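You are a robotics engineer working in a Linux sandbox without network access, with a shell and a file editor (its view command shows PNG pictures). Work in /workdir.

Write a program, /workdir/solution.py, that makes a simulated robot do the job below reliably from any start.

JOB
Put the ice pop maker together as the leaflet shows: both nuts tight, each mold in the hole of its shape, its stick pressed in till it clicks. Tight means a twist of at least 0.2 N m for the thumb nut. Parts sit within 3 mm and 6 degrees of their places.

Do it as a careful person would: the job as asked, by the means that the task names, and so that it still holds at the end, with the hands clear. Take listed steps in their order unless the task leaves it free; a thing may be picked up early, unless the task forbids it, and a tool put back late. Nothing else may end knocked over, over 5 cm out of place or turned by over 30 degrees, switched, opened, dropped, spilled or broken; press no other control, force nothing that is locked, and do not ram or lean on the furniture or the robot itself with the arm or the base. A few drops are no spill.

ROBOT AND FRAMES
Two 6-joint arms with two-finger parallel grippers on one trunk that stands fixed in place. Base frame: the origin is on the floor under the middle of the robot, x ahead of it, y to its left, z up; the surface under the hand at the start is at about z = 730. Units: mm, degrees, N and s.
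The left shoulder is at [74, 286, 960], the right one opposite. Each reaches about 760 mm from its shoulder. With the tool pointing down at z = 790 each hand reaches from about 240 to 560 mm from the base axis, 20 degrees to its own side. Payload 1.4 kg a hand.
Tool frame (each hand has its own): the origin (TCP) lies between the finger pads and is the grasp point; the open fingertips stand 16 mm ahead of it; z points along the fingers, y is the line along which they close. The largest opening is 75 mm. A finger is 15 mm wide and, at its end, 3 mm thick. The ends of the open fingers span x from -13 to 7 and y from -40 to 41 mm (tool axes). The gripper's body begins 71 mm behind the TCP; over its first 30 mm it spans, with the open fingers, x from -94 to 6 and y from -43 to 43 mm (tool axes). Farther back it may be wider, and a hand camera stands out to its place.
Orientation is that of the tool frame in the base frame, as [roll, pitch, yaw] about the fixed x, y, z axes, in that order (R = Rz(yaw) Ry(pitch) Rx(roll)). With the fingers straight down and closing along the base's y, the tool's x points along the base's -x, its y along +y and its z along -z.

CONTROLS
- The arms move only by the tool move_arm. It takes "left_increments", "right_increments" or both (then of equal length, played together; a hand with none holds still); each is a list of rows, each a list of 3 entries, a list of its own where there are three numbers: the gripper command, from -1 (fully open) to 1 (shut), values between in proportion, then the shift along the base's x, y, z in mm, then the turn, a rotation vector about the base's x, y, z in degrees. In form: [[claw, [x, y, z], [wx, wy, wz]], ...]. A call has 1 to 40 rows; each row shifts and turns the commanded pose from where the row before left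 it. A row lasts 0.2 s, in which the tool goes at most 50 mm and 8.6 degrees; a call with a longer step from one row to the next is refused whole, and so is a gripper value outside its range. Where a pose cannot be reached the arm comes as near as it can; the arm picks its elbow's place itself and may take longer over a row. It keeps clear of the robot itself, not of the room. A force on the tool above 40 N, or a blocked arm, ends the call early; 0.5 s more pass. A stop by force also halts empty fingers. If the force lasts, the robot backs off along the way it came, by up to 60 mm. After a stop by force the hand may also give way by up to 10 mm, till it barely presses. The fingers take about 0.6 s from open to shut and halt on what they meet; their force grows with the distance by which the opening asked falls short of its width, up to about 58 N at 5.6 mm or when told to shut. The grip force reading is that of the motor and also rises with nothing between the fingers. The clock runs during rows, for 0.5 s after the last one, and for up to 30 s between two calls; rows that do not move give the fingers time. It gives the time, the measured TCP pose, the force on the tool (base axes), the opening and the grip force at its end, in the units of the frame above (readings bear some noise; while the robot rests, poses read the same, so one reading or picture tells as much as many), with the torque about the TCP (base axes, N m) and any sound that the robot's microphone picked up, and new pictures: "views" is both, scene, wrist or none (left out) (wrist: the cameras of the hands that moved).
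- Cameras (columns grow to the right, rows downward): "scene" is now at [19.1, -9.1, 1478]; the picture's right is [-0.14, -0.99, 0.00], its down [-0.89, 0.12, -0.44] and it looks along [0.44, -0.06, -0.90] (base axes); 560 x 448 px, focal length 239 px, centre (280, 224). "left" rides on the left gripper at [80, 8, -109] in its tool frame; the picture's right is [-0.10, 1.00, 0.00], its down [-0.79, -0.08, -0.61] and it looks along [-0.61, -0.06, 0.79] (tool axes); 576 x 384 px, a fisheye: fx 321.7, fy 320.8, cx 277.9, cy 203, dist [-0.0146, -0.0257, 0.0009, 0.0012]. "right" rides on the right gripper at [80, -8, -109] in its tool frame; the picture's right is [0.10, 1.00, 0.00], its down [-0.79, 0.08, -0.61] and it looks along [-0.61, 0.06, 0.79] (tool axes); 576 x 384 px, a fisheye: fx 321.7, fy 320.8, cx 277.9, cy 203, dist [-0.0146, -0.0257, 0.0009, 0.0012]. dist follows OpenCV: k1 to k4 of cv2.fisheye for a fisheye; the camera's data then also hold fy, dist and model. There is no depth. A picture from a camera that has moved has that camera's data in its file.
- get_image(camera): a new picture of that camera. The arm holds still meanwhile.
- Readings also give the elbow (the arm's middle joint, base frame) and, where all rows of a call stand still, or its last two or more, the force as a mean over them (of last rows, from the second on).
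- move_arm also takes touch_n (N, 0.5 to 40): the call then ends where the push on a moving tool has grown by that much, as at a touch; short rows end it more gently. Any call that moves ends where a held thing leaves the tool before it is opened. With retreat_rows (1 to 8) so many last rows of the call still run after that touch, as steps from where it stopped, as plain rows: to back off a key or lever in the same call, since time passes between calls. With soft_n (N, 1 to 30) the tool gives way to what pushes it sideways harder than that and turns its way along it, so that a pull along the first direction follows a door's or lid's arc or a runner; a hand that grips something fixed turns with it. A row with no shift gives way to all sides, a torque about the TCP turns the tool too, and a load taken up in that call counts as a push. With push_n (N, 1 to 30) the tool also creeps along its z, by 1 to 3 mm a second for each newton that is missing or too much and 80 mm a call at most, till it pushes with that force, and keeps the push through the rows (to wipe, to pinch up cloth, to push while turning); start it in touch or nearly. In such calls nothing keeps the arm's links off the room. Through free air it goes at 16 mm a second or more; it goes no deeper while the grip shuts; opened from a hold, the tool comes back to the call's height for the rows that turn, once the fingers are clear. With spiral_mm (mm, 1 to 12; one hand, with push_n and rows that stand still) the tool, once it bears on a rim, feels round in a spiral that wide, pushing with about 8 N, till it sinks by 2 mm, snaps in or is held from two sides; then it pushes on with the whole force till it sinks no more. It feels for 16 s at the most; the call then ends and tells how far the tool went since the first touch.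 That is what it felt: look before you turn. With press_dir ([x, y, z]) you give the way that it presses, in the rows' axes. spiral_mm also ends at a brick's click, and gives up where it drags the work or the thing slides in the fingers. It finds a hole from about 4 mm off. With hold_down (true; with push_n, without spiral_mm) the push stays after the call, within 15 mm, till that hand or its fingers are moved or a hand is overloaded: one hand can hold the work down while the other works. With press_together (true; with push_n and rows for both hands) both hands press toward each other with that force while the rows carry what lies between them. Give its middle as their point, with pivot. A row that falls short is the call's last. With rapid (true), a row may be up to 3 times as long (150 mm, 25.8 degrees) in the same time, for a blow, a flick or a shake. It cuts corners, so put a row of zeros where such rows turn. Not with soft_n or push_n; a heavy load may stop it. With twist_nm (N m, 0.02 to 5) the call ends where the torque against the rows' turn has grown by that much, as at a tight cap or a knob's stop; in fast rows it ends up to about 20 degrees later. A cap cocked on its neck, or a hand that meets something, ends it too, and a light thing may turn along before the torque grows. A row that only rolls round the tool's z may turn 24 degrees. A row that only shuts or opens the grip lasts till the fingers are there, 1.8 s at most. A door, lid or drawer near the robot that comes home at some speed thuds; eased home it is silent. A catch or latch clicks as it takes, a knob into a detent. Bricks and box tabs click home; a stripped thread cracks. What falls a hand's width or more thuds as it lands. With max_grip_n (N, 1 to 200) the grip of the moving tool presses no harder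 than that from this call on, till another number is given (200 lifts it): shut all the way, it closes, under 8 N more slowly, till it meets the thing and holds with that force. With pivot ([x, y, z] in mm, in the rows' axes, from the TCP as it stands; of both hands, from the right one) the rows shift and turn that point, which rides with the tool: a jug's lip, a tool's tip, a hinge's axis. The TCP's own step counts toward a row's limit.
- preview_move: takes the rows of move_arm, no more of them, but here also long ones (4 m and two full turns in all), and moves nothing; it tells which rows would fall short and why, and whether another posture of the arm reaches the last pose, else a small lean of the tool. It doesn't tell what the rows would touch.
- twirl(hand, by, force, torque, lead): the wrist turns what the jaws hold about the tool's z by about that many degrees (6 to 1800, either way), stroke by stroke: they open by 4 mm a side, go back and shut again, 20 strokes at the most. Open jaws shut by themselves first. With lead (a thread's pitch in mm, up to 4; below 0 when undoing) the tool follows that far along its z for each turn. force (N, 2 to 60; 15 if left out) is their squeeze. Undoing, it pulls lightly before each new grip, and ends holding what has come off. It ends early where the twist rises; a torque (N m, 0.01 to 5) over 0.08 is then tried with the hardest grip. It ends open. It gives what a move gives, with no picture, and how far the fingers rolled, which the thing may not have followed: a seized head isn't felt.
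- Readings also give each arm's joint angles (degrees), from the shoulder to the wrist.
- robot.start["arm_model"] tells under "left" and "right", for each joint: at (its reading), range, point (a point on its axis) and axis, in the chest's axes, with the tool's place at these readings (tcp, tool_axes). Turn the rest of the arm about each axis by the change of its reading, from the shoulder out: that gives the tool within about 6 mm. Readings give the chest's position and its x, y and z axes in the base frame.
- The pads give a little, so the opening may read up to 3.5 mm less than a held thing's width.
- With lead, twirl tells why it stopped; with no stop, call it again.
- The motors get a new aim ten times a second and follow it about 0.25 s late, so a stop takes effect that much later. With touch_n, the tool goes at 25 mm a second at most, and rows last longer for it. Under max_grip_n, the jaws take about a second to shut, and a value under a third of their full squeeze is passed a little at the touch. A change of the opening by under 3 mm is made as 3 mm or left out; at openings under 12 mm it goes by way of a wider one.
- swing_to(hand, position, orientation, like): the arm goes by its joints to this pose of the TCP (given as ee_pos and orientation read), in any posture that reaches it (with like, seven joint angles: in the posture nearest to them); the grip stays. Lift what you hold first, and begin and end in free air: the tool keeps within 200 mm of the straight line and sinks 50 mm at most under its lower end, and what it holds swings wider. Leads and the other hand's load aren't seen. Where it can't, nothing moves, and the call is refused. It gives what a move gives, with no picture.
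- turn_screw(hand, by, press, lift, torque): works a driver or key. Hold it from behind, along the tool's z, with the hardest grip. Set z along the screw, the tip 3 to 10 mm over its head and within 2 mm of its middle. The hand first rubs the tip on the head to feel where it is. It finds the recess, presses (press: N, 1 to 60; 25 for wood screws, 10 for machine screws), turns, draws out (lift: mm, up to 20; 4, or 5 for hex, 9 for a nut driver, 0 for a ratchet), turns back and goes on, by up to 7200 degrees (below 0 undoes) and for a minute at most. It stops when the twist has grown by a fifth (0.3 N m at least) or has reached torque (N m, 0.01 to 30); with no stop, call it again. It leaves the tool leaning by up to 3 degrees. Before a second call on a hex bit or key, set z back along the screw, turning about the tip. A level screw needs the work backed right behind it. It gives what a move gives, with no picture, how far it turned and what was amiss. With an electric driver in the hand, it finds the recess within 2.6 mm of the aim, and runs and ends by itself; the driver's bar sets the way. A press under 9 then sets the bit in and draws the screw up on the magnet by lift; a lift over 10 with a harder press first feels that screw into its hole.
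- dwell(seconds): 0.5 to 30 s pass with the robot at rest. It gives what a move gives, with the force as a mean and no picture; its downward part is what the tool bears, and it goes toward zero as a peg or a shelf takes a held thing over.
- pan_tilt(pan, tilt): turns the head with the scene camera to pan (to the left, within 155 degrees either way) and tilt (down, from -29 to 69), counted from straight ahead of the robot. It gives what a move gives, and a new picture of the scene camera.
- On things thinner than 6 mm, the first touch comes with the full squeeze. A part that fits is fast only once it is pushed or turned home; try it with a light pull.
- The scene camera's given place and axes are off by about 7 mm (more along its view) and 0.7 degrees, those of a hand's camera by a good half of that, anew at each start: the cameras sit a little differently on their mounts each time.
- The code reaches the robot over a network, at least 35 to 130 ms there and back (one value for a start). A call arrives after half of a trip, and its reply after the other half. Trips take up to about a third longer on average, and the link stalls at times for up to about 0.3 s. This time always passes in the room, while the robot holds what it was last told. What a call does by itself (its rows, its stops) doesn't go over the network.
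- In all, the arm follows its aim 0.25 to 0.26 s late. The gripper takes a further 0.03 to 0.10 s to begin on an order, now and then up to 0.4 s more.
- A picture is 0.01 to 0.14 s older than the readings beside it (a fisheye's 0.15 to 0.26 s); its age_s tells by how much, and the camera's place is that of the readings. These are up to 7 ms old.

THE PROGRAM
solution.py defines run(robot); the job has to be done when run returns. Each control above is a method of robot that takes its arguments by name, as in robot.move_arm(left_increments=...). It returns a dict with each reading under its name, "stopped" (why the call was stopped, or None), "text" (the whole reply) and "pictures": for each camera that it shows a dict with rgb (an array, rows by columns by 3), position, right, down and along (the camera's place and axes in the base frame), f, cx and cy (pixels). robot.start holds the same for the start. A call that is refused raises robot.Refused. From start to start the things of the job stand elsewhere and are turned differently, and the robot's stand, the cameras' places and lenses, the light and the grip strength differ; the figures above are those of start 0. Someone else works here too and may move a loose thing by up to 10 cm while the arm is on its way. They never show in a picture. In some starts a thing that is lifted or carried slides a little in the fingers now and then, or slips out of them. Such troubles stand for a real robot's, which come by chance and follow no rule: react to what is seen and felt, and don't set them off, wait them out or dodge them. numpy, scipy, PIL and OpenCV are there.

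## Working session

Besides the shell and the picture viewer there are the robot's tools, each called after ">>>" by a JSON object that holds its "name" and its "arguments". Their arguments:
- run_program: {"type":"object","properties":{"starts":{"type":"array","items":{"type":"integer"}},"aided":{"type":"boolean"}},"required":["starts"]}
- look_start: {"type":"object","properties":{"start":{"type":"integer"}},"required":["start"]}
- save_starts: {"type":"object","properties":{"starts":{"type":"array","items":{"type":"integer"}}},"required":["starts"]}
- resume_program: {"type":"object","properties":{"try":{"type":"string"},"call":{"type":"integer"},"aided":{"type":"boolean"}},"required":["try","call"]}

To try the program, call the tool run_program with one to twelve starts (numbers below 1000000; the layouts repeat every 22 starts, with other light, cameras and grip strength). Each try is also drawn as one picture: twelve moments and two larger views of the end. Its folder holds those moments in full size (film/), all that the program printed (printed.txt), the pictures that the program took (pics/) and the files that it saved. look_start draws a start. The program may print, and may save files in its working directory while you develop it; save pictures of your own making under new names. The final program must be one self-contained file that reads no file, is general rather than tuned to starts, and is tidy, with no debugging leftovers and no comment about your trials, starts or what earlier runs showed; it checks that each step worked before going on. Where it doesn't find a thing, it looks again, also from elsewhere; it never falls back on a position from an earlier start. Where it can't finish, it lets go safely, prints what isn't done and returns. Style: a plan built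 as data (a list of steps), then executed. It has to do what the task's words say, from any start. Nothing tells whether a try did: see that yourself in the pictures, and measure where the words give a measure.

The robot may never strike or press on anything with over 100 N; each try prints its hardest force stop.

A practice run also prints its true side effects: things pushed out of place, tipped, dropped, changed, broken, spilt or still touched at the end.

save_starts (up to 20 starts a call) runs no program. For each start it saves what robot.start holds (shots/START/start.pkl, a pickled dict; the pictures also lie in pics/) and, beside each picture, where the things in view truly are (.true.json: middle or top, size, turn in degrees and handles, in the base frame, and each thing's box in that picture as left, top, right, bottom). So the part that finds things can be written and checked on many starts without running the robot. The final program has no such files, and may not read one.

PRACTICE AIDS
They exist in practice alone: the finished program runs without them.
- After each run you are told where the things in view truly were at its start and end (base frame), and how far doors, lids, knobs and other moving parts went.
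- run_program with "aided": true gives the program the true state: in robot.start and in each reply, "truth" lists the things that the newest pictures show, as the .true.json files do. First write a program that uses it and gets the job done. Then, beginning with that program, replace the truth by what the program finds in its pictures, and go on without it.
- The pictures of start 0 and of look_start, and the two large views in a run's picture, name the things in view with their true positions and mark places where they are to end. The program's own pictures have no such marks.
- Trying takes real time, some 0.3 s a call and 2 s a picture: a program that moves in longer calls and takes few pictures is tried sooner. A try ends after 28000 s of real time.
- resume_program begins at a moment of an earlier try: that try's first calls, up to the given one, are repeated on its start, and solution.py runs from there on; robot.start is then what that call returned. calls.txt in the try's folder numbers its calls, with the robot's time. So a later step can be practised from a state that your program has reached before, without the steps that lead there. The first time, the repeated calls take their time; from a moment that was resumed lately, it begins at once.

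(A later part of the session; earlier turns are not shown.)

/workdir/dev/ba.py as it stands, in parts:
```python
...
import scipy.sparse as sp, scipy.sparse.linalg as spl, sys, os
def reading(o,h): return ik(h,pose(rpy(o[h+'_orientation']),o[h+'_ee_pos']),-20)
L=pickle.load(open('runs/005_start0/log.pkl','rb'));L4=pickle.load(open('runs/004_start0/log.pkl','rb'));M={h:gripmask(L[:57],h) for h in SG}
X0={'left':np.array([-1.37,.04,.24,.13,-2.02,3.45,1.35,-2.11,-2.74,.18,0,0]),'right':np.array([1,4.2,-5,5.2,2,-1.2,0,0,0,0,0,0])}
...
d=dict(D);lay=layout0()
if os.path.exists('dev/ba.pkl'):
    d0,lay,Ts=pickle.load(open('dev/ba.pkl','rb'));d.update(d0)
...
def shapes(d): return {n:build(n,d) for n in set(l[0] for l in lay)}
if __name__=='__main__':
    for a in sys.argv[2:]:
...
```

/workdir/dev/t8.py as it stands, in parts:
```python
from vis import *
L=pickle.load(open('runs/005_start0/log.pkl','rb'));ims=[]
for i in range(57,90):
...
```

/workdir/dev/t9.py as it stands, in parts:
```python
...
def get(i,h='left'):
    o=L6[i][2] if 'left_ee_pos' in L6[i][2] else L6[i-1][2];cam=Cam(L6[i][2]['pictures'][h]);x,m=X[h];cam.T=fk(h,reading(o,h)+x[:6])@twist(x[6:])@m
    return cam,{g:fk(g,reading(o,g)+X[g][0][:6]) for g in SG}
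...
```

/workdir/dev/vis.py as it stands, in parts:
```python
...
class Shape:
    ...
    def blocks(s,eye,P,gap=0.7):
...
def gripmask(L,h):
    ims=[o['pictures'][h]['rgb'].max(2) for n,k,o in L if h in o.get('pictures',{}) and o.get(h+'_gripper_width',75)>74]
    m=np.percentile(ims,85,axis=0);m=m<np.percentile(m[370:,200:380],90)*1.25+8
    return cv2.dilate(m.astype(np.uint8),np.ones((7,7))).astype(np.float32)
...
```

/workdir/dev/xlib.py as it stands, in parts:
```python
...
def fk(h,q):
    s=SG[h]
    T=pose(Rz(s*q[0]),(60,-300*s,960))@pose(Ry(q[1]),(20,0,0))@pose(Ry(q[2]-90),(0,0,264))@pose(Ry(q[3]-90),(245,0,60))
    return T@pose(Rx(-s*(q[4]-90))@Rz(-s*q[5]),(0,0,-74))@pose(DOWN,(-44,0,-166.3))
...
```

```bash
cd /workdir; mkdir -p src
cat > src/a_geom.py <<'E'
"""Assembles the ice pop maker: stands, plate, nuts, molds and sticks, in the leaflet's order.

Every picture refines one estimate of the arms' errors and of the parts' poses, by fitting models
of the parts to their edges. Grasps and paths are chosen against that estimate.
Units are mm, degrees and N; a pose is a 4 x 4 matrix.
"""
import itertools
import math

import cv2
import numpy as np
from scipy.spatial import ConvexHull
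from scipy.spatial.transform import Rotation

# ------------------------------------------------------------------ poses and arm kinematics

RAD = math.pi / 180
X, Y, Z = np.eye(3)
DOWN = np.diag([-1.0, 1.0, -1.0])
HANDS = ("left", "right")
SIDE = {"left": -1, "right": 1}
OTHER = {"left": "right", "right": "left"}
ARM_FOOT = {hand: np.array([60.0, -300.0 * side, 960.0]) for hand, side in SIDE.items()}
JOINT_RANGE = np.array([[-148, 173], [-30, 118], [2, 160], [-88, 88], [2, 178], [-118, 118]], float)
UPPER_ARM, FOREARM, WRIST = 264.0, np.array([245.0, 0.0, 60.0]), 74.0
WRIST_TO_TCP = np.array([44.0, 0.0, 166.3])
FULL_OPEN = 75.0


def norm(v):
    return np.sqrt((np.asarray(v) ** 2).sum(-1))


def unit(v):
    return v / np.maximum(norm(v), 1e-12)[..., None]


def skew(v):
    return np.array([[0.0, -v[2], v[1]], [v[2], 0.0, -v[0]], [-v[1], v[0], 0.0]])


def turn(rotation_vector):
    return cv2.Rodrigues(np.asarray(rotation_vector, float) * RAD)[0]


def turn_of(R):
    return Rotation.from_matrix(R).as_rotvec(degrees=True)


def rot_x(angle):
    return turn(X * angle)


def rot_y(angle):
    return turn(Y * angle)


def rot_z(angle):
    return turn(Z * angle)


def pose(R=np.eye(3), at=(0, 0, 0)):
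    T = np.eye(4)
    T[:3, :3], T[:3, 3] = R, at
    return T


def invert(T):
    return pose(T[:3, :3].T, -T[:3, 3] @ T[:3, :3])


def apply(T, points):
    return np.asarray(points, float) @ T[:3, :3].T + T[:3, 3]


def shifted(T, by):
    return pose(T[:3, :3], T[:3, 3] + by)


def twist(change, about=np.zeros(3)):
    """The pose that shifts by change[:3] and turns by change[3:] about a point."""
    R = turn(change[3:])
    return pose(R, change[:3] + about - R @ about)


def gap(A, B):
    """The shift and the turn that lead from pose A to pose B."""
    return B[:3, 3] - A[:3, 3], turn_of(B[:3, :3] @ A[:3, :3].T)


def between(A, B, mm, degrees):
    """Poses along the straight way from A to B, B included, at most mm and degrees apart."""
    shift, rotation = gap(A, B)
    n = max(1, math.ceil(max(norm(shift) / mm, norm(rotation) / degrees)))
    return [pose(turn(rotation * i / n) @ A[:3, :3], A[:3, 3] + shift * i / n) for i in range(1, n + 1)]


def angle(a, b):
    return math.degrees(math.acos(np.clip(unit(a) @ unit(b), -1, 1)))


def azimuth(v):
    return math.degrees(math.atan2(v[1], v[0]))


def links(hand, q):
    """The tool's pose at joint angles q, a point on each joint's axis, and the axes."""
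    side = SIDE[hand]
    R = rot_z(side * q[0])
    shoulder = ARM_FOOT[hand] + 20 * R[:, 0]
    elbow = shoulder + R @ rot_y(q[1]) @ Z * UPPER_ARM
    bend = elbow + R @ rot_y(q[1] + q[2] - 90) @ FOREARM
    R4 = R @ rot_y(q[1] + q[2] + q[3] - 180)
    wrist = bend - WRIST * R4[:, 2]
    tool = R4 @ rot_x(-side * (q[4] - 90)) @ rot_z(-side * q[5]) @ DOWN
    points = np.array([ARM_FOOT[hand], shoulder, elbow, bend, wrist, wrist])
    axes = np.array([side * Z, R[:, 1], R[:, 1], R[:, 1], -side * R4[:, 0], side * tool[:, 2]])
    return pose(tool, wrist + tool @ WRIST_TO_TCP), points, axes


def joints(hand, T):
    """Joint angles for tool poses (... x 4 x 4), and the degrees left to the nearest limit."""
    side, R = SIDE[hand], T[..., :3, :3]
    wrist = T[..., :3, 3] - R @ WRIST_TO_TCP - ARM_FOOT[hand]
    swing = np.arctan2(wrist[..., 1], wrist[..., 0])
    c, s = np.cos(swing)[..., None], np.sin(swing)[..., None]
    M = R @ DOWN
    out, across, up = c * M[..., 0, :] + s * M[..., 1, :], c * M[..., 1, :] - s * M[..., 0, :], M[..., 2, :]
    pitch = np.arctan2(out[..., 2], up[..., 2])
    lean = np.arcsin(np.clip(-across[..., 2], -1, 1))
    roll = np.arctan2(across[..., 0], across[..., 1])
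    reach = np.hypot(wrist[..., 0], wrist[..., 1]) + WRIST * np.sin(pitch) - 20
    rise = wrist[..., 2] + WRIST * np.cos(pitch)
    fore = norm(FOREARM)
    cosine = (reach ** 2 + rise ** 2 - UPPER_ARM ** 2 - fore ** 2) / (2 * UPPER_ARM * fore)
    bend = np.arccos(np.clip(cosine, -1, 1))
    lift = np.arctan2(reach, rise) - np.arctan2(fore * np.sin(bend), UPPER_ARM + fore * np.cos(bend))
    elbow = bend + math.atan2(FOREARM[2], FOREARM[0])
    q = np.stack([side * swing, lift, elbow, pitch + math.pi - lift - elbow,
                  math.pi / 2 + side * lean, side * roll], -1) / RAD
    room = np.minimum(q - JOINT_RANGE[:, 0], JOINT_RANGE[:, 1] - q).min(-1)
    return q, np.minimum(room, np.where(cosine < 1, bend / RAD - 14, -14 - 100 * (cosine - 1)))
E
cat > src/b_shapes.py <<'E'
# ------------------------------------------------------------------ shapes


def ring(length, width, radius, z, centre=(0, 0)):
    """A level rectangle with rounded corners, anticlockwise."""
    radius = min(radius, length / 2, width / 2)
    count = 1 if radius == 0 else 8 if radius == length / 2 else 5
    arcs = []
    for k, (sx, sy) in enumerate(((1, 1), (-1, 1), (-1, -1), (1, -1))):
        a = (k + np.linspace(0, 1, count)) * math.pi / 2
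        arcs.append(np.c_[sx * (length / 2 - radius) + radius * np.cos(a) + centre[0],
                          sy * (width / 2 - radius) + radius * np.sin(a) + centre[1], np.full(count, z)])
    points = np.vstack(arcs)
    return points[norm(points - np.roll(points, 1, 0)) > 1e-6]


def slab(length, width, low, high, radius=0, centre=(0, 0)):
    return np.vstack([ring(length, width, radius, low, centre), ring(length, width, radius, high, centre)])


def block(xs, ys, zs):
    return np.array(list(itertools.product(xs, ys, zs)), float)


def strew(a, b, step):
    """Points along the segment from a to b, and the share of a step that each stands for."""
    count = max(1, round(norm(b - a) / step))
    return a + (b - a) * ((np.arange(count) + 0.5) / count)[:, None], norm(b - a) / count / step


class Solid:
    """A convex solid, given by its corners."""

    def __init__(self, corners):
        self.hull = ConvexHull(corners)
        self.corners = corners[self.hull.vertices]
        keep = np.unique(np.round(self.hull.equations / (1, 1, 1, 30), 3), axis=0, return_index=True)[1]
        self.normals, self.offsets = self.hull.equations[keep, :3], self.hull.equations[keep, 3]
        self.low, self.high = self.corners.min(0), self.corners.max(0)
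        self.centre = (self.low + self.high) / 2
        self.radius = norm(self.corners - self.centre).max()

    def distance(self, points):
        return (points @ self.normals.T + self.offsets).max(-1)

    def creases(self):
        hull = self.hull
        for face, (corners, neighbours) in enumerate(zip(hull.simplices, hull.neighbors)):
            for k, other in enumerate(neighbours):
                n1, n2 = hull.equations[face, :3], hull.equations[other, :3]
                if other > face and n1 @ n2 < 0.9995:
                    yield hull.points[corners[k - 1]], hull.points[corners[k - 2]], n1, n2


class Shape:
    """A union of convex solids. Rims outline pockets; holes go through the first solid."""

    def __init__(self, colour, solids, rims=(), holes=(), step=3.0):
        self.colour, self.step = colour, step
        self.solids = [Solid(corners) for corners in solids]
        self.corners = np.vstack([solid.corners for solid in self.solids])
        self.low, self.high = self.corners.min(0), self.corners.max(0)
        self.centre = (self.low + self.high) / 2
        self.radius = norm(self.corners - self.centre).max()
        self.holes = [Solid(np.vstack([loop + 50 * Z, loop - 50 * Z])) for loop in holes]
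        edges = [(k, *crease) for k, solid in enumerate(self.solids) for crease in solid.creases()]
        loops = [(loop, Z) for loop in (*rims, *holes)]
        loops += [(loop * (1, 1, 0) + self.solids[0].low * Z, -Z) for loop in holes]
        for loop, face in loops:
            edges += [(-1, a, b, face, unit(np.cross(Z, b - a))) for a, b in zip(loop, np.roll(loop, -1, 0))]
        rows = []
        for owner, a, b, n1, n2 in edges:
            points, share = strew(a, b, step)
            rows.append(np.c_[points, np.tile(np.r_[unit(b - a), n1, n2, share, owner], (len(points), 1))])
        rows = np.vstack(rows)
        for k, solid in enumerate(self.solids):
            rows = rows[(solid.distance(rows[:, :3]) > 0.05) | (rows[:, 13] == k) | (rows[:, 13] < 0)]
        self.points, self.tangents, self.faces_a, self.faces_b = np.split(rows[:, :12], 4, axis=1)
        self.shares = rows[:, 12]

    def depth(self, eye, rays, swell=-0.15):
        """How far unit rays from the eye go before they meet the shape."""
        depth = np.full(len(rays), np.inf)
        for k, solid in enumerate(self.solids):
            to_centre = solid.centre - eye
            i = np.flatnonzero(to_centre @ to_centre - (rays @ to_centre) ** 2 < (solid.radius + swell + 1) ** 2)
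            if not len(i):
                continue
            slope = rays[i] @ solid.normals.T
            cut = (swell - solid.normals @ eye - solid.offsets) / np.where(abs(slope) < 1e-9, 1e-9, slope)
            enter = np.where(slope < -1e-9, cut, 0).max(1).clip(0)
            leave = np.where(slope < -1e-9, np.inf, cut).min(1)
            hit = enter < leave
            i, enter, leave = i[hit], enter[hit], leave[hit]
            for hole in self.holes if k == 0 else ():
                spread = np.maximum(hole.distance(eye + rays[i] * enter[:, None]),
                                    hole.distance(eye + rays[i] * leave[:, None]))
                enter[spread < 0] = np.inf
            depth[i] = np.minimum(depth[i], enter)
        return depth

    def distance(self, points, within):
        """The distance of points from the shape, where that is less than within."""
        distance = np.full(len(points), float(within))
        for k, solid in enumerate(self.solids):
            i = np.flatnonzero(((points > solid.low - within) & (points < solid.high + within)).all(1))
            if len(i):
                own = solid.distance(points[i])
                for hole in self.holes if k == 0 else ():
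                    own = np.maximum(own, -hole.distance(points[i]))
                distance[i] = np.minimum(distance[i], own)
        return distance
E
cat > dev/cat.py <<'E'
from lib import *
D=dict(
 mr_a=40,mr_a0=31,ms_a=36,ms_r=8,ms_a0=27,ms_r0=3.5,mf_a=48,mf_b=26,mf_r=8,mf_a0=38.5,mf_b0=17,mf_r0=3.5,m_zc=71,m_tc=3,m_wall=2,m_c=3.5,m_d=0.01,m_h=89,
 p_t=5,p_r=12,p_hx=66,p_hy=43,p_hr=40.6,p_hs=36.6,p_hsr=8.3,p_hfa=48.6,p_hfb=26.6,p_hfr=8.3,p_sx=118,p_sd=6.6,p_ta=46,p_tb=10,p_a=272,p_b=154,p_th=23,
 b_h=20,b_e=6,b_r=8,b_sa=19,b_sb=63,b_ia=13,b_ib=57,b_sx=118,b_sh=35,b_a=280,b_b=160,
 s_h=71,s_d=6,s_t=88,s_a=12,s_b=56,
 n_r=12.7,n_h=19,
 k_bl=55,k_pl=7,k_ct=3,k_bw=11,k_bt=3,k_hw=21.7,k_hw0=15.3,k_ht=11,k_hr=8.2,k_in=4.3,k_ch=1.5,k_r=42,k_s=40,k_sr=10,k_fa=52,k_fb=30,k_fr=10,k_top=108,
 r_x0=280,r_x1=500,r_y0=-390,r_y1=-245,r_z=801,r_t=5,r_w=8,r_wx=4.,r_wy=0.01,r_hd=14.4,
 t_x0=245,t_x1=535,t_y0=-505,t_y1=-235,h_a=64,h_b=20,h_h=12,
 l_x0=245,l_x1=535,l_y0=105,l_y1=385)
def mold(d,col,a,b,r,a0,b0,r0):
    zc,tc,c,w,e=d['m_zc'],d['m_tc'],d['m_c'],d['m_wall'],d['m_d']
    return Shape(col,[np.vstack([ring(a0,b0,r0,0),ring(a-e,b-e,r-e/2,zc+1)]),slab(a,b,zc+1,d['m_h'],r),slab(a+2*c,b+2*c,zc,zc+tc,r+c)],[ring(a-2*w,b-2*w,r-w,d['m_h'])])
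def stick(d,col,a,b,r):
    z0=d['k_bl'];z1=z0+d['k_pl'];z2=z1+d['k_ct'];i=d['k_in'];hw,hr=d['k_hw']/2,d['k_hr'];j=i+d['k_ch']
    t=np.linspace(0,np.pi/2,5);prof=np.vstack([[d['k_hw0']/2,z2],np.c_[hw-hr+hr*np.cos(t),d['k_top']-hr+hr*np.sin(t)]])
    H=np.array([(sx*x,sy*d['k_ht']/2,z) for x,z in prof for sx in (1,-1) for sy in (1,-1)])
    return Shape(col,[slab(d['k_bw'],d['k_bt'],0,z0),np.vstack([slab(a-2*i,b-2*i,z0+2.5,z1,r-i),ring(a-2*j,b-2*j,r-j,z0)]),slab(a,b,z1,z2,r),H])
def rect(x0,x1,y0,y1,z0,z1): return block((x0,x1),(y0,y1),(z0,z1))
def build(n,d):
    if n=='mr': a,b=d['mr_a'],d['mr_a0'];return mold(d,'red',a,a,a/2,b,b,b/2)
    if n=='ms': return mold(d,'yellow',d['ms_a'],d['ms_a'],d['ms_r'],d['ms_a0'],d['ms_a0'],d['ms_r0'])
    if n=='mf': return mold(d,'green',*[d['mf_'+k] for k in 'a b r a0 b0 r0'.split()])
    if n=='kr': return stick(d,'red',d['k_r'],d['k_r'],d['k_r']/2)
    if n=='ks': return stick(d,'yellow',d['k_s'],d['k_s'],d['k_sr'])
    if n=='kf': return stick(d,'green',d['k_fa'],d['k_fb'],d['k_fr'])
    if n=='p':
        t=d['p_t'];H=[];Rm=[]
        for s in (1,-1):
            x,y=s*d['p_hx'],s*d['p_hy']
            H+=[ring(d['p_hr'],d['p_hr'],d['p_hr']/2,t,(x,y)),ring(d['p_hs'],d['p_hs'],d['p_hsr'],t,(0,y)),ring(d['p_hfa'],d['p_hfb'],d['p_hfr'],t,(-x,y))];Rm.append(ring(d['p_sd'],d['p_sd'],d['p_sd']/2,t,(s*d['p_sx'],0)))
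        return Shape('white',[slab(d['p_a'],d['p_b'],0,t,d['p_r']),slab(d['p_ta'],d['p_tb'],t,d['p_th'])],Rm,H)
    if n=='b':
        e,h,r,a,b=d['b_e'],d['b_h'],d['b_r'],d['b_a'],d['b_b'];R=[]
        for t in np.linspace(0,np.pi/2,4):
            i=e*(1-np.cos(t));z=e*(1-np.sin(t));R+=[ring(a-2*i,b-2*i,max(r-i,.5),z),ring(a-2*i,b-2*i,max(r-i,.5),h-z)]
        Xs=(-d['b_sx'],d['b_sx'])
        return Shape('sky',[np.vstack(R)]+[slab(d['b_sa'],d['b_sb'],h,d['b_sh'],0,(x,0)) for x in Xs],[ring(d['b_ia'],d['b_ib'],0,d['b_sh'],(x,0)) for x in Xs])
    if n=='s': return Shape('white',[slab(d['s_a'],d['s_b'],0,d['s_h']),slab(d['s_d'],d['s_d'],d['s_h'],d['s_t'],d['s_d']/2)])
    if n=='n': return Shape('blue',[slab(2*d['n_r'],2*d['n_r'],0,d['n_h'],d['n_r'])])
    if n=='r':
        x0,x1,y0,y1,z,t,w,ix,iy=[d['r_'+k] for k in 'x0 x1 y0 y1 z t w wx wy'.split()]
        S=[rect(d['t_x0'],d['t_x1'],d['t_y0'],d['t_y1'],730,738),rect(x0,x1,y0,y1,z-t,z),rect(x0+ix,x0+ix+w,y0+iy,y1-iy,738,z-t),rect(x1-ix-w,x1-ix,y0+iy,y1-iy,738,z-t)]
        S+=[slab(d['h_a'],d['h_b'],738,738+d['h_h'],0,(x,-450)) for x in (390,485)]
        return Shape('wood',S,[ring(d['r_hd'],d['r_hd'],d['r_hd']/2,z,(x,y)) for x in (315,390,465) for y in (-280,-355)])
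    if n=='l': return Shape('wood',[rect(d['l_x0'],d['l_x1'],d['l_y0'],d['l_y1'],730,738)])
OWN={'m':['mr','ms','mf'],'mr':['mr'],'ms':['ms'],'mf':['mf'],'p':['p'],'b':['b'],'s':['s'],'n':['n'],'k':['kr','ks','kf'],'r':['r'],'t':['r'],'h':['r'],'l':['l']}
E
cat > dev/lib.py <<'E'
import glob,os,pickle,sys,time
import numpy as np
np.set_printoptions(precision=2,suppress=True,linewidth=170)
for _f in sorted(glob.glob('/workdir/src/*.py')): exec(compile(open(_f).read(),_f,'exec'))
def grid(ims,n):
    H=max(i.shape[0] for i in ims);W=max(i.shape[1] for i in ims)
    ims=[np.pad(i,((0,H-i.shape[0]),(0,W-i.shape[1]),(0,0))) for i in ims]
    while len(ims)%n: ims.append(ims[0]*0)
    return np.vstack([np.hstack(ims[i:i+n]) for i in range(0,len(ims),n)])
E
cat > src/c_camera.py <<'E'
# ------------------------------------------------------------------ pictures and edges

# For each colour: a feature of the chromaticity that is high on it, the least value that it has
# on the thing, and the least drop across the thing's outline.
COLOURS = {
    "red": (lambda r, g, b, light: r - g, 0.22, 0.10),
    "green": (lambda r, g, b, light: g - r, 0.08, 0.08),
    "yellow": (lambda r, g, b, light: np.minimum(r, g) - b - np.maximum(r - g - 0.14, 0), 0.21, 0.06),
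    "blue": (lambda r, g, b, light: b - r, 0.17, 0.09),
    "sky": (lambda r, g, b, light: b - r, 0.05, 0.06),
    "white": (lambda r, g, b, light: np.minimum(light, 0.3) - abs(r - b) - abs(2 * g - r - b) / 2, 0.16, 0.04),
    "wood": (lambda r, g, b, light: g - b + 0.12 * light, 0.13, 0.03),
    "dark": (lambda r, g, b, light: -0.4 * light - abs(r - b) - abs(2 * g - r - b) / 2, -0.26, 0.06),
}


def feature(colour, rgb):
    total = rgb.sum(-1) + 12
    return COLOURS[colour][0](*np.moveaxis(rgb, -1, 0) / total, total / 777)


def ramp(value, low, high):
    return np.clip((value - low) / (high - low), 0, 1)


def sample(image, pixels, how=cv2.INTER_LINEAR):
    """The image's values at an array of pixels (rows x columns x 2)."""
    return cv2.remap(image, pixels.astype(np.float32), None, how, borderMode=cv2.BORDER_REPLICATE)


class Picture:
    """A picture with its lens; T is the camera's pose."""

    def __init__(self, name, data):
        self.name, self.rgb = name, data["rgb"].astype(np.float32)
        self.focal = np.array([data["f"], data.get("fy", data["f"])])
        self.middle = np.array([data["cx"], data["cy"]])
        self.lens = data.get("dist")
        self.size = np.array(self.rgb.shape[1::-1])
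        R = Rotation.from_matrix(np.c_[data["right"], data["down"], data["along"]]).as_matrix()
        self.told = self.T = pose(R, data["position"])
        self.covered = np.zeros(self.rgb.shape[:2], np.float32)

    def bent(self, a):
        k, square = self.lens, a * a
        return a * (1 + square * (k[0] + square * (k[1] + square * (k[2] + square * k[3]))))

    def pixels(self, points):
        p = (points - self.T[:3, 3]) @ self.T[:3, :3]
        if self.lens is None:
            return p[..., :2] / np.maximum(p[..., 2:], 1) * self.focal + self.middle
        off = np.hypot(p[..., 0], p[..., 1]) + 1e-9
        scale = self.bent(np.minimum(np.arctan2(off, p[..., 2]), 1.5)) / off
        return p[..., :2] * scale[..., None] * self.focal + self.middle

    def rays(self, pixels):
        flat = (pixels - self.middle) / self.focal
        if self.lens is None:
            return unit(np.c_[flat, np.ones(len(flat))]) @ self.T[:3, :3].T
        a = off = norm(flat) + 1e-9
        for _ in range(8):
            a = a + off - self.bent(a)
        return np.c_[flat * (np.sin(a) / off)[:, None], np.cos(a)] @ self.T[:3, :3].T

    def at_height(self, pixels, z):
        rays = self.rays(pixels)
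        return self.T[:3, 3] + rays * ((z - self.T[2, 3]) / np.minimum(rays[:, 2], -1e-3))[:, None]

    def shows(self, pixels):
        """Whether pixels lie within the picture and beside what the robot covers."""
        inside = ((pixels > 4) & (pixels < self.size - 5)).all(-1) & (norm((pixels - self.middle) / self.focal) < 1.4)
        whole = np.clip(pixels + 0.5, 0, self.size - 1).astype(int)
        return inside & (self.covered[whole[..., 1], whole[..., 0]] == 0)


def depth_of(shape, T, eye, rays):
    """How far rays from the eye go before they meet a shape at pose T."""
    depth = np.full(len(rays), np.inf)
    to_centre = apply(T, shape.centre) - eye
    near = to_centre @ to_centre - (rays @ to_centre) ** 2 < (shape.radius + 1) ** 2
    if near.any():
        depth[near] = shape.depth(apply(invert(T), eye), rays[near] @ T[:3, :3])
    return depth


class Edges:
    """The edges of a shape that a picture should show: outlines, and borders of lit top faces."""

    def __init__(self, picture, shape, T, others):
        self.picture, self.shape = picture, shape
        eye = picture.T[:3, 3]
        to_eye = apply(invert(T), eye) - shape.points
        front_a, front_b = (to_eye * shape.faces_a).sum(1) > 0, (to_eye * shape.faces_b).sum(1) > 0
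        up_a, up_b = shape.faces_a @ T[2, :3], shape.faces_b @ T[2, :3]
        outline = front_a != front_b
        lit = (np.maximum(up_a * front_a, up_b * front_b) > 0.8) & (abs(up_a - up_b) > 0.6)
        i = np.flatnonzero(outline | lit)
        i = i[picture.shows(picture.pixels(apply(T, shape.points[i])))]
        points = apply(T, shape.points[i])
        distance, rays = norm(points - eye), unit(points - eye)
        darker = (shape.faces_a[i] - shape.faces_b[i]) * np.sign(up_b - up_a)[i, None]
        away = np.where(outline[i, None], shape.faces_a[i] + shape.faces_b[i], darker) @ T[:3, :3].T
        across = np.cross(rays, shape.tangents[i] @ T[:3, :3].T)
        spacing = norm(across) * shape.shares[i] * shape.step * picture.focal[0] / distance
        across = unit(across) * np.sign((across * away).sum(1))[:, None]
        outer = unit(rays + across * 2.5 / picture.focal[0])
        seen = depth_of(shape, T, eye, rays) > distance - 1.5
        behind = depth_of(shape, T, eye, outer)
        alike = np.isfinite(behind)
        for other, T_other in others:
            j = np.flatnonzero(seen)
            both = depth_of(other, T_other, eye, np.vstack([rays[j], outer[j]])).reshape(2, -1)
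            seen[j] = (both[0] > distance[j] - 1.5) & (both[1] > distance[j] - 8)
            alike[j] = np.where(both[1] < behind[j], other.colour == shape.colour, alike[j])
            behind[j] = np.minimum(behind[j], both[1])
        by_colour = outline[i] & ~alike
        keep = seen & (by_colour | lit[i])
        self.index, self.by_colour = i[keep], by_colour[keep]
        self.across = across[keep] @ T[:3, :3]
        self.weights = np.minimum(spacing[keep] / 4, 1.0)

    def search(self, T, reach):
        """Looks across each edge, up to reach pixels either way, for steps of the right kind."""
        picture, shape = self.picture, self.shape
        points = apply(T, shape.points[self.index])
        pixels = picture.pixels(points)
        slopes = np.stack([picture.pixels(points + 0.01 * axis) - pixels for axis in (X, Y, Z)], 2) / 0.01
        along = unit((slopes @ (shape.tangents[self.index] @ T[:3, :3].T)[..., None])[..., 0])
        normal = along[:, ::-1] * (1, -1)
        normal *= np.sign((normal * (slopes @ (self.across @ T[:3, :3].T)[..., None])[..., 0]).sum(1))[:, None]
        self.slopes = (normal[..., None] * slopes).sum(1)
        self.centre = apply(T, shape.centre)
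        self.jacobian = np.c_[self.slopes, np.cross(points - self.centre, self.slopes) * RAD]
        offsets = np.arange(-math.ceil(reach) - 2.5, math.ceil(reach) + 2.6, 0.5)
        line = pixels[:, None] + normal[:, None] * offsets[:, None]
        rgb = sum(sample(picture.rgb, line + along[:, None] * aside, cv2.INTER_CUBIC) for aside in (-1.2, 0, 1.2)) / 3
        rgb = rgb.clip(0)
        step = rgb[:, 5:-3] - rgb[:, 3:-5]
        strength = np.where(self.by_colour[:, None], norm(step), -step.sum(2) / math.sqrt(3))
        value, (least, drop) = feature(shape.colour, rgb), COLOURS[shape.colour][1:]
        inside, outside = value[:, 1:-9], value[:, 9:-1]
        gate = np.where(self.by_colour[:, None], ramp(inside - outside, drop / 2, drop), 1.0)
        gate *= ramp(np.maximum(inside, value[:, 3:-7]), least - 0.05, least) * picture.shows(line[:, 5:-5])
        before, peak, after = strength[:, :-2], strength[:, 1:-1], strength[:, 2:]
        top = (peak > before) & (peak >= after)
        self.found = offsets[5:-5] + top * 0.25 * (before - after) / np.minimum(before - 2 * peak + after, -1e-6)
        self.trust = top * gate * ramp(peak, 3, 12) * (1 + peak / 30)
        best = np.argsort(-self.trust, axis=1)[:, :6]
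        self.found, self.trust = np.take_along_axis(self.found, best, 1), np.take_along_axis(self.trust, best, 1)

    def match(self, expected, spread):
        """Where each edge most likely lies, given where it is expected, and its weight."""
        odds = self.trust * np.exp(-0.5 * ((self.found - expected[:, None]) / spread) ** 2)
        total = odds.sum(1) + 1e-9
        return (odds * self.found).sum(1) / total, self.weights * total / (total + 0.25)
E
cat > dev/ba2.py <<'E'
from cat import *
import scipy.sparse as sp
from scipy.spatial import cKDTree
def rd(o,h): return joints(h,pose(Rotation.from_euler('xyz',o[h+'_orientation'],degrees=True).as_matrix(),o[h+'_ee_pos']))[0]
def gripmask(L,h):
    ims=[o['pictures'][h]['rgb'].max(2) for n,k,o in L if h in o.get('pictures',{}) and o.get(h+'_gripper_width',75)>74]
    m=np.percentile(ims,85,axis=0);m=m<np.percentile(m[370:,200:380],90)*1.25+8
    return cv2.dilate(m.astype(np.uint8),np.ones((7,7))).astype(np.float32)
L=pickle.load(open('runs/005_start0/log.pkl','rb'));L4=pickle.load(open('runs/004_start0/log.pkl','rb'));M={h:gripmask(L[:57],h) for h in HANDS}
views=[]
for tag,LL in (('5',L[:57]),('4',L4[:27])):
    for i,(n,k,o) in enumerate(LL):
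        for h in HANDS:
            if h in o.get('pictures',{}) and not(tag=='4' and i in (0,15,16,17)):
                c=Picture(h,o['pictures'][h]);c.q=rd(o,h);c.qprev=rd(LL[i-1][2] if 'time' in LL[i-1][2] else LL[i-2][2],h) if i else c.q;c.mount=invert(links(h,c.q)[0])@c.told;c.tag=(tag,i);c.covered=M[h];views.append(c)
d=dict(D)
if os.path.exists('dev/ba2.pkl'): d0,lay,Ts=pickle.load(open('dev/ba2.pkl','rb'));d.update(d0)
else: _,lay,Ts=pickle.load(open('dev/ba.pkl','rb'))
for c,T in zip(views,Ts): c.T=T
FIX='p_a p_b b_a b_b k_ch m_d r_wy'.split()
def shapes(d): return {n:build(n,d) for n in set(l[0] for l in lay)}
def draw(c,objs,sc,crop=None):
    im=cv2.resize(c.rgb[...,::-1].astype(np.uint8),None,fx=sc,fy=sc,interpolation=cv2.INTER_CUBIC)
    for k,(sh,T) in enumerate(objs):
        e=Edges(c,sh,T,objs[:k]+objs[k+1:])
        for u,b in zip((c.pixels(apply(T,sh.points[e.index]))+.5)*sc-.5,e.by_colour): cv2.circle(im,tuple((u*16).astype(int).tolist()),20,(255,0,255) if b else (0,0,0),-1,cv2.LINE_AA,4)
    if crop is not None: im=im[int(crop[1]*sc):int(crop[3]*sc),int(crop[0]*sc):int(crop[2]*sc)]
    return im[::-1,::-1].copy()
if __name__=='__main__':
    for a in sys.argv[2:]:
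        k,v=a.split('=');d[k]=float(v);FIX.append(k)
    keys=[k for k in d if k not in FIX];free=[i for i,l in enumerate(lay) if l[2]]
    for K in eval(sys.argv[1]):
        S=shapes(d);objs=[(S[n],T) for n,T,f in lay];dS={}
        for j,k in enumerate(keys):
            for n in OWN[k.split('_')[0]]:
                s2=build(n,dict(d,**{k:d[k]+.02}));f=lambda s: np.c_[s.points,(s.faces_a+s.faces_b)*2]
                dist,ii=cKDTree(f(s2)).query(f(S[n]));dp=(s2.points[ii]-S[n].points)/.02;dp-=S[n].tangents*(dp*S[n].tangents).sum(1)[:,None];dp[norm(dp)>3]=0
                dS.setdefault(n,[]).append((j,dp))
        N=len(keys)+6*len(free)+6*len(views);blocks=[]
        for v,c in enumerate(views):
            for k,(n,T,fr) in enumerate(lay):
                e=Edges(c,S[n],T,objs[:k]+objs[k+1:]);i=e.index
                if len(i)<5: continue
                e.search(T,K);P=apply(T,S[n].points[i]);G=e.slopes;J=np.zeros((len(i),N))
                for j,dp in dS.get(n,[]): J[:,j]=(G*(dp[i]@T[:3,:3].T)).sum(1)
                o=len(keys)+6*len(free)+6*v;J[:,o:o+6]=-np.c_[G,np.cross(P-c.T[:3,3],G)*RAD]
                if fr: o=len(keys)+6*free.index(k);J[:,o:o+6]=e.jacobian
                blocks.append((sp.csr_matrix(J),e,n))
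        x=np.zeros(N);J=sp.vstack([b[0] for b in blocks])
        for sg in np.array([.6,.5,.4,.35,.3,.25])*K:
            tw=[e.match(Jb@x,sg) for Jb,e,n in blocks];t=np.concatenate([a for a,b in tw]);w=np.concatenate([b for a,b in tw])
            H=(J.T@J.multiply(w[:,None])).toarray()+np.diag([10.]*len(keys)+[1]*(N-len(keys)));x=np.linalg.solve(H,J.T@(w*t))
        r=t-J@x;st={}
        for (Jb,e,n),(a,b) in zip(blocks,tw):
            for kind in (True,False):
                m=e.by_colour==kind;st.setdefault((n,kind),[]).append([e.weights[m].sum(),b[m].sum(),(b*(a-Jb@x))[m].sum(),(b*(a-Jb@x)**2)[m].sum()])
        print('K',K,'rms',np.sqrt((w*r*r).sum()/w.sum()).round(3),w.sum().round())
        for j,k in enumerate(keys): d[k]+=x[j]
        for j,k in enumerate(free):
            n,T,f=lay[k];o=len(keys)+6*j;lay[k]=(n,twist(x[o:o+6],apply(T,S[n].centre))@T,f)
        for v,c in enumerate(views): o=len(keys)+6*len(free)+6*v;c.T=twist(x[o:o+6],c.T[:3,3])@c.T
    print(' '.join(f'{k}={v:.1f}' for k,v in d.items()))
    for k,v in sorted(st.items()): v=np.sum(v,0)+1e-9;print(k,f'n {v[0]:.0f} sup {v[1]/v[0]:.2f} bias {v[2]/v[1]:.2f} rms {np.sqrt(v[3]/v[1]):.2f}',end=' | ')
    print()
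    for k in free: n,T,f=lay[k];print(n,apply(T,S[n].centre),np.degrees(np.arccos(T[2,2])).round(1),T[:3,2],T[:3,0])
    pickle.dump((d,lay,[c.T for c in views]),open('dev/ba2.pkl','wb'))
E
time python3 dev/ba2.py "(5,4,4,3,3,3)"
```

```text
K 5 rms 0.506 57556.0
K 4 rms 0.448 57433.0
K 4 rms 0.446 57443.0
K 3 rms 0.395 56253.0
K 3 rms 0.394 56264.0
K 3 rms 0.393 56257.0
mr_a=40.2 mr_a0=30.9 ms_a=36.2 ms_r=7.9 ms_a0=27.0 ms_r0=2.5 mf_a=48.1 mf_b=26.1 mf_r=7.9 mf_a0=38.5 mf_b0=16.9 mf_r0=2.8 m_zc=72.2 m_tc=2.6 m_wall=2.2 m_c=4.0 m_d=0.0 m_h=89.0 p_t=4.9 p_r=11.6 p_hx=66.0 p_hy=43.0 p_hr=41.1 p_hs=37.1 p_hsr=8.5 p_hfa=48.9 p_hfb=27.2 p_hfr=8.4 p_sx=118.0 p_sd=6.8 p_ta=46.2 p_tb=10.3 p_a=272.0 p_b=154.0 p_th=21.0 b_h=22.8 b_e=9.3 b_r=6.7 b_sa=21.2 b_sb=65.0 b_ia=14.4 b_ib=58.4 b_sx=118.0 b_sh=35.5 b_a=280.0 b_b=160.0 s_h=70.7 s_d=3.9 s_t=88.8 s_a=12.4 s_b=56.1 n_r=12.1 n_h=18.2 k_bl=55.4 k_pl=7.0 k_ct=4.1 k_bw=10.1 k_bt=3.0 k_hw=21.2 k_hw0=15.2 k_ht=11.0 k_hr=7.8 k_in=5.5 k_ch=1.5 k_r=43.8 k_s=40.1 k_sr=10.0 k_fa=51.7 k_fb=29.8 k_fr=9.9 k_top=107.5 r_x0=280.0 r_x1=499.8 r_y0=-390.0 r_y1=-244.8 r_z=801.4 r_t=4.2 r_w=7.8 r_wx=0.4 r_wy=0.0 r_hd=14.6 t_x0=245.5 t_x1=533.9 t_y0=-504.1 t_y1=-235.3 h_a=66.8 h_b=22.5 h_h=12.4 l_x0=245.7 l_x1=533.7 l_y0=105.3 l_y1=383.4
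('b', False) n 4370 sup 0.85 bias 0.05 rms 0.32 | ('b', True) n 5374 sup 0.91 bias 0.01 rms 0.27 | ('kf', False) n 1406 sup 0.75 bias 0.11 rms 0.41 | ('kf', True) n 3205 sup 0.81 bias -0.06 rms 0.41 | ('kr', False) n 797 sup 0.72 bias 0.09 rms 0.41 | ('kr', True) n 1897 sup 0.83 bias -0.01 rms 0.41 | ('ks', False) n 1187 sup 0.79 bias 0.21 rms 0.45 | ('ks', True) n 2697 sup 0.81 bias 0.02 rms 0.45 | ('l', False) n 893 sup 0.86 bias 0.50 rms 0.60 | ('l', True) n 2229 sup 0.76 bias -0.20 rms 0.44 | ('mf', False) n 3584 sup 0.72 bias 0.09 rms 0.43 | ('mf', True) n 3329 sup 0.84 bias -0.08 rms 0.41 | ('mr', False) n 2357 sup 0.71 bias 0.03 rms 0.39 | ('mr', True) n 2339 sup 0.87 bias -0.05 rms 0.37 | ('ms', False) n 4048 sup 0.76 bias 0.09 rms 0.42 | ('ms', True) n 3401 sup 0.83 bias -0.03 rms 0.42 | ('n', False) n 278 sup 0.86 bias -0.12 rms 0.36 | ('n', True) n 741 sup 0.76 bias 0.03 rms 0.50 | ('p', False) n 3501 sup 0.91 bias 0.17 rms 0.34 | ('p', True) n 6696 sup 0.90 bias -0.03 rms 0.39 | ('r', False) n 5746 sup 0.85 bias 0.12 rms 0.38 | ('r', True) n 5270 sup 0.80 bias -0.11 rms 0.44 | ('s', False) n 851 sup 0.84 bias 0.08 rms 0.35 | ('s', True) n 1832 sup 0.77 bias -0.01 rms 0.36 | 
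n [ 252.2  -459.96  748.5 ] 4.7 [ 0.08 -0.01  1.  ] [ 1.    0.   -0.08]
n [ 245.94 -302.85  748.66] 5.0 [ 0.09 -0.01  1.  ] [ 1.   -0.   -0.09]
kr [ 396.72 -407.7   762.66] 106.6 [ 0.74 -0.61 -0.29] [-0.22  0.18 -0.96]
kr [ 243.7  -397.44  761.78] 116.0 [-0.89 -0.1  -0.44] [ 0.44 -0.02 -0.9 ]
ks [ 200.16 -248.63  753.58] 108.5 [-0.07 -0.95 -0.32] [ 1.   -0.06 -0.02]
kf [ 317.12 -458.17  755.99] 102.3 [-0.01  0.98 -0.21] [-1.   -0.02 -0.01]/workdir/src/b_shapes.py:44: RuntimeWarning: invalid value encountered in matmul
  return (points @ self.normals.T + self.offsets).max(-1)

real	0m48.594s
user	0m50.319s
sys	0m1.013s
```

```bash
cd /workdir; ls; ls src dev v | head -100; wc -l src/*.py dev/*.py
```

```text
dev
pics
runs
shots
solution.py
src
start0
v
dev:
X0.pkl
ba.pkl
ba.py
ba2.pkl
ba2.py
cams4.pkl
cams5.pkl
cat.py
e1.py
e2.py
e3.py
kin.py
lib.py
m0.py
m1.py
mont.py
show.py
t1.py
t10.py
t2.py
t3.py
t4.py
t5.py
t6.py
t7.py
t8.py
t9.py
vis.py
xlib.py

src:
a_geom.py
b_shapes.py
c_camera.py

v:
a.png
b.png
m0.png
m1.png
m2.png
m3.png
m4.png
  142 src/a_geom.py
  112 src/b_shapes.py
  155 src/c_camera.py
   59 dev/ba.py
   67 dev/ba2.py
   48 dev/cat.py
   21 dev/e1.py
   38 dev/e2.py
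   23 dev/e3.py
   17 dev/kin.py
    9 dev/lib.py
   17 dev/m0.py
   61 dev/m1.py
   20 dev/mont.py
   14 dev/show.py
   11 dev/t1.py
   21 dev/t10.py
   20 dev/t2.py
    6 dev/t3.py
    8 dev/t4.py
   19 dev/t5.py
   10 dev/t6.py
    6 dev/t7.py
    6 dev/t8.py
   26 dev/t9.py
  143 dev/vis.py
   83 dev/xlib.py
 1162 total
```

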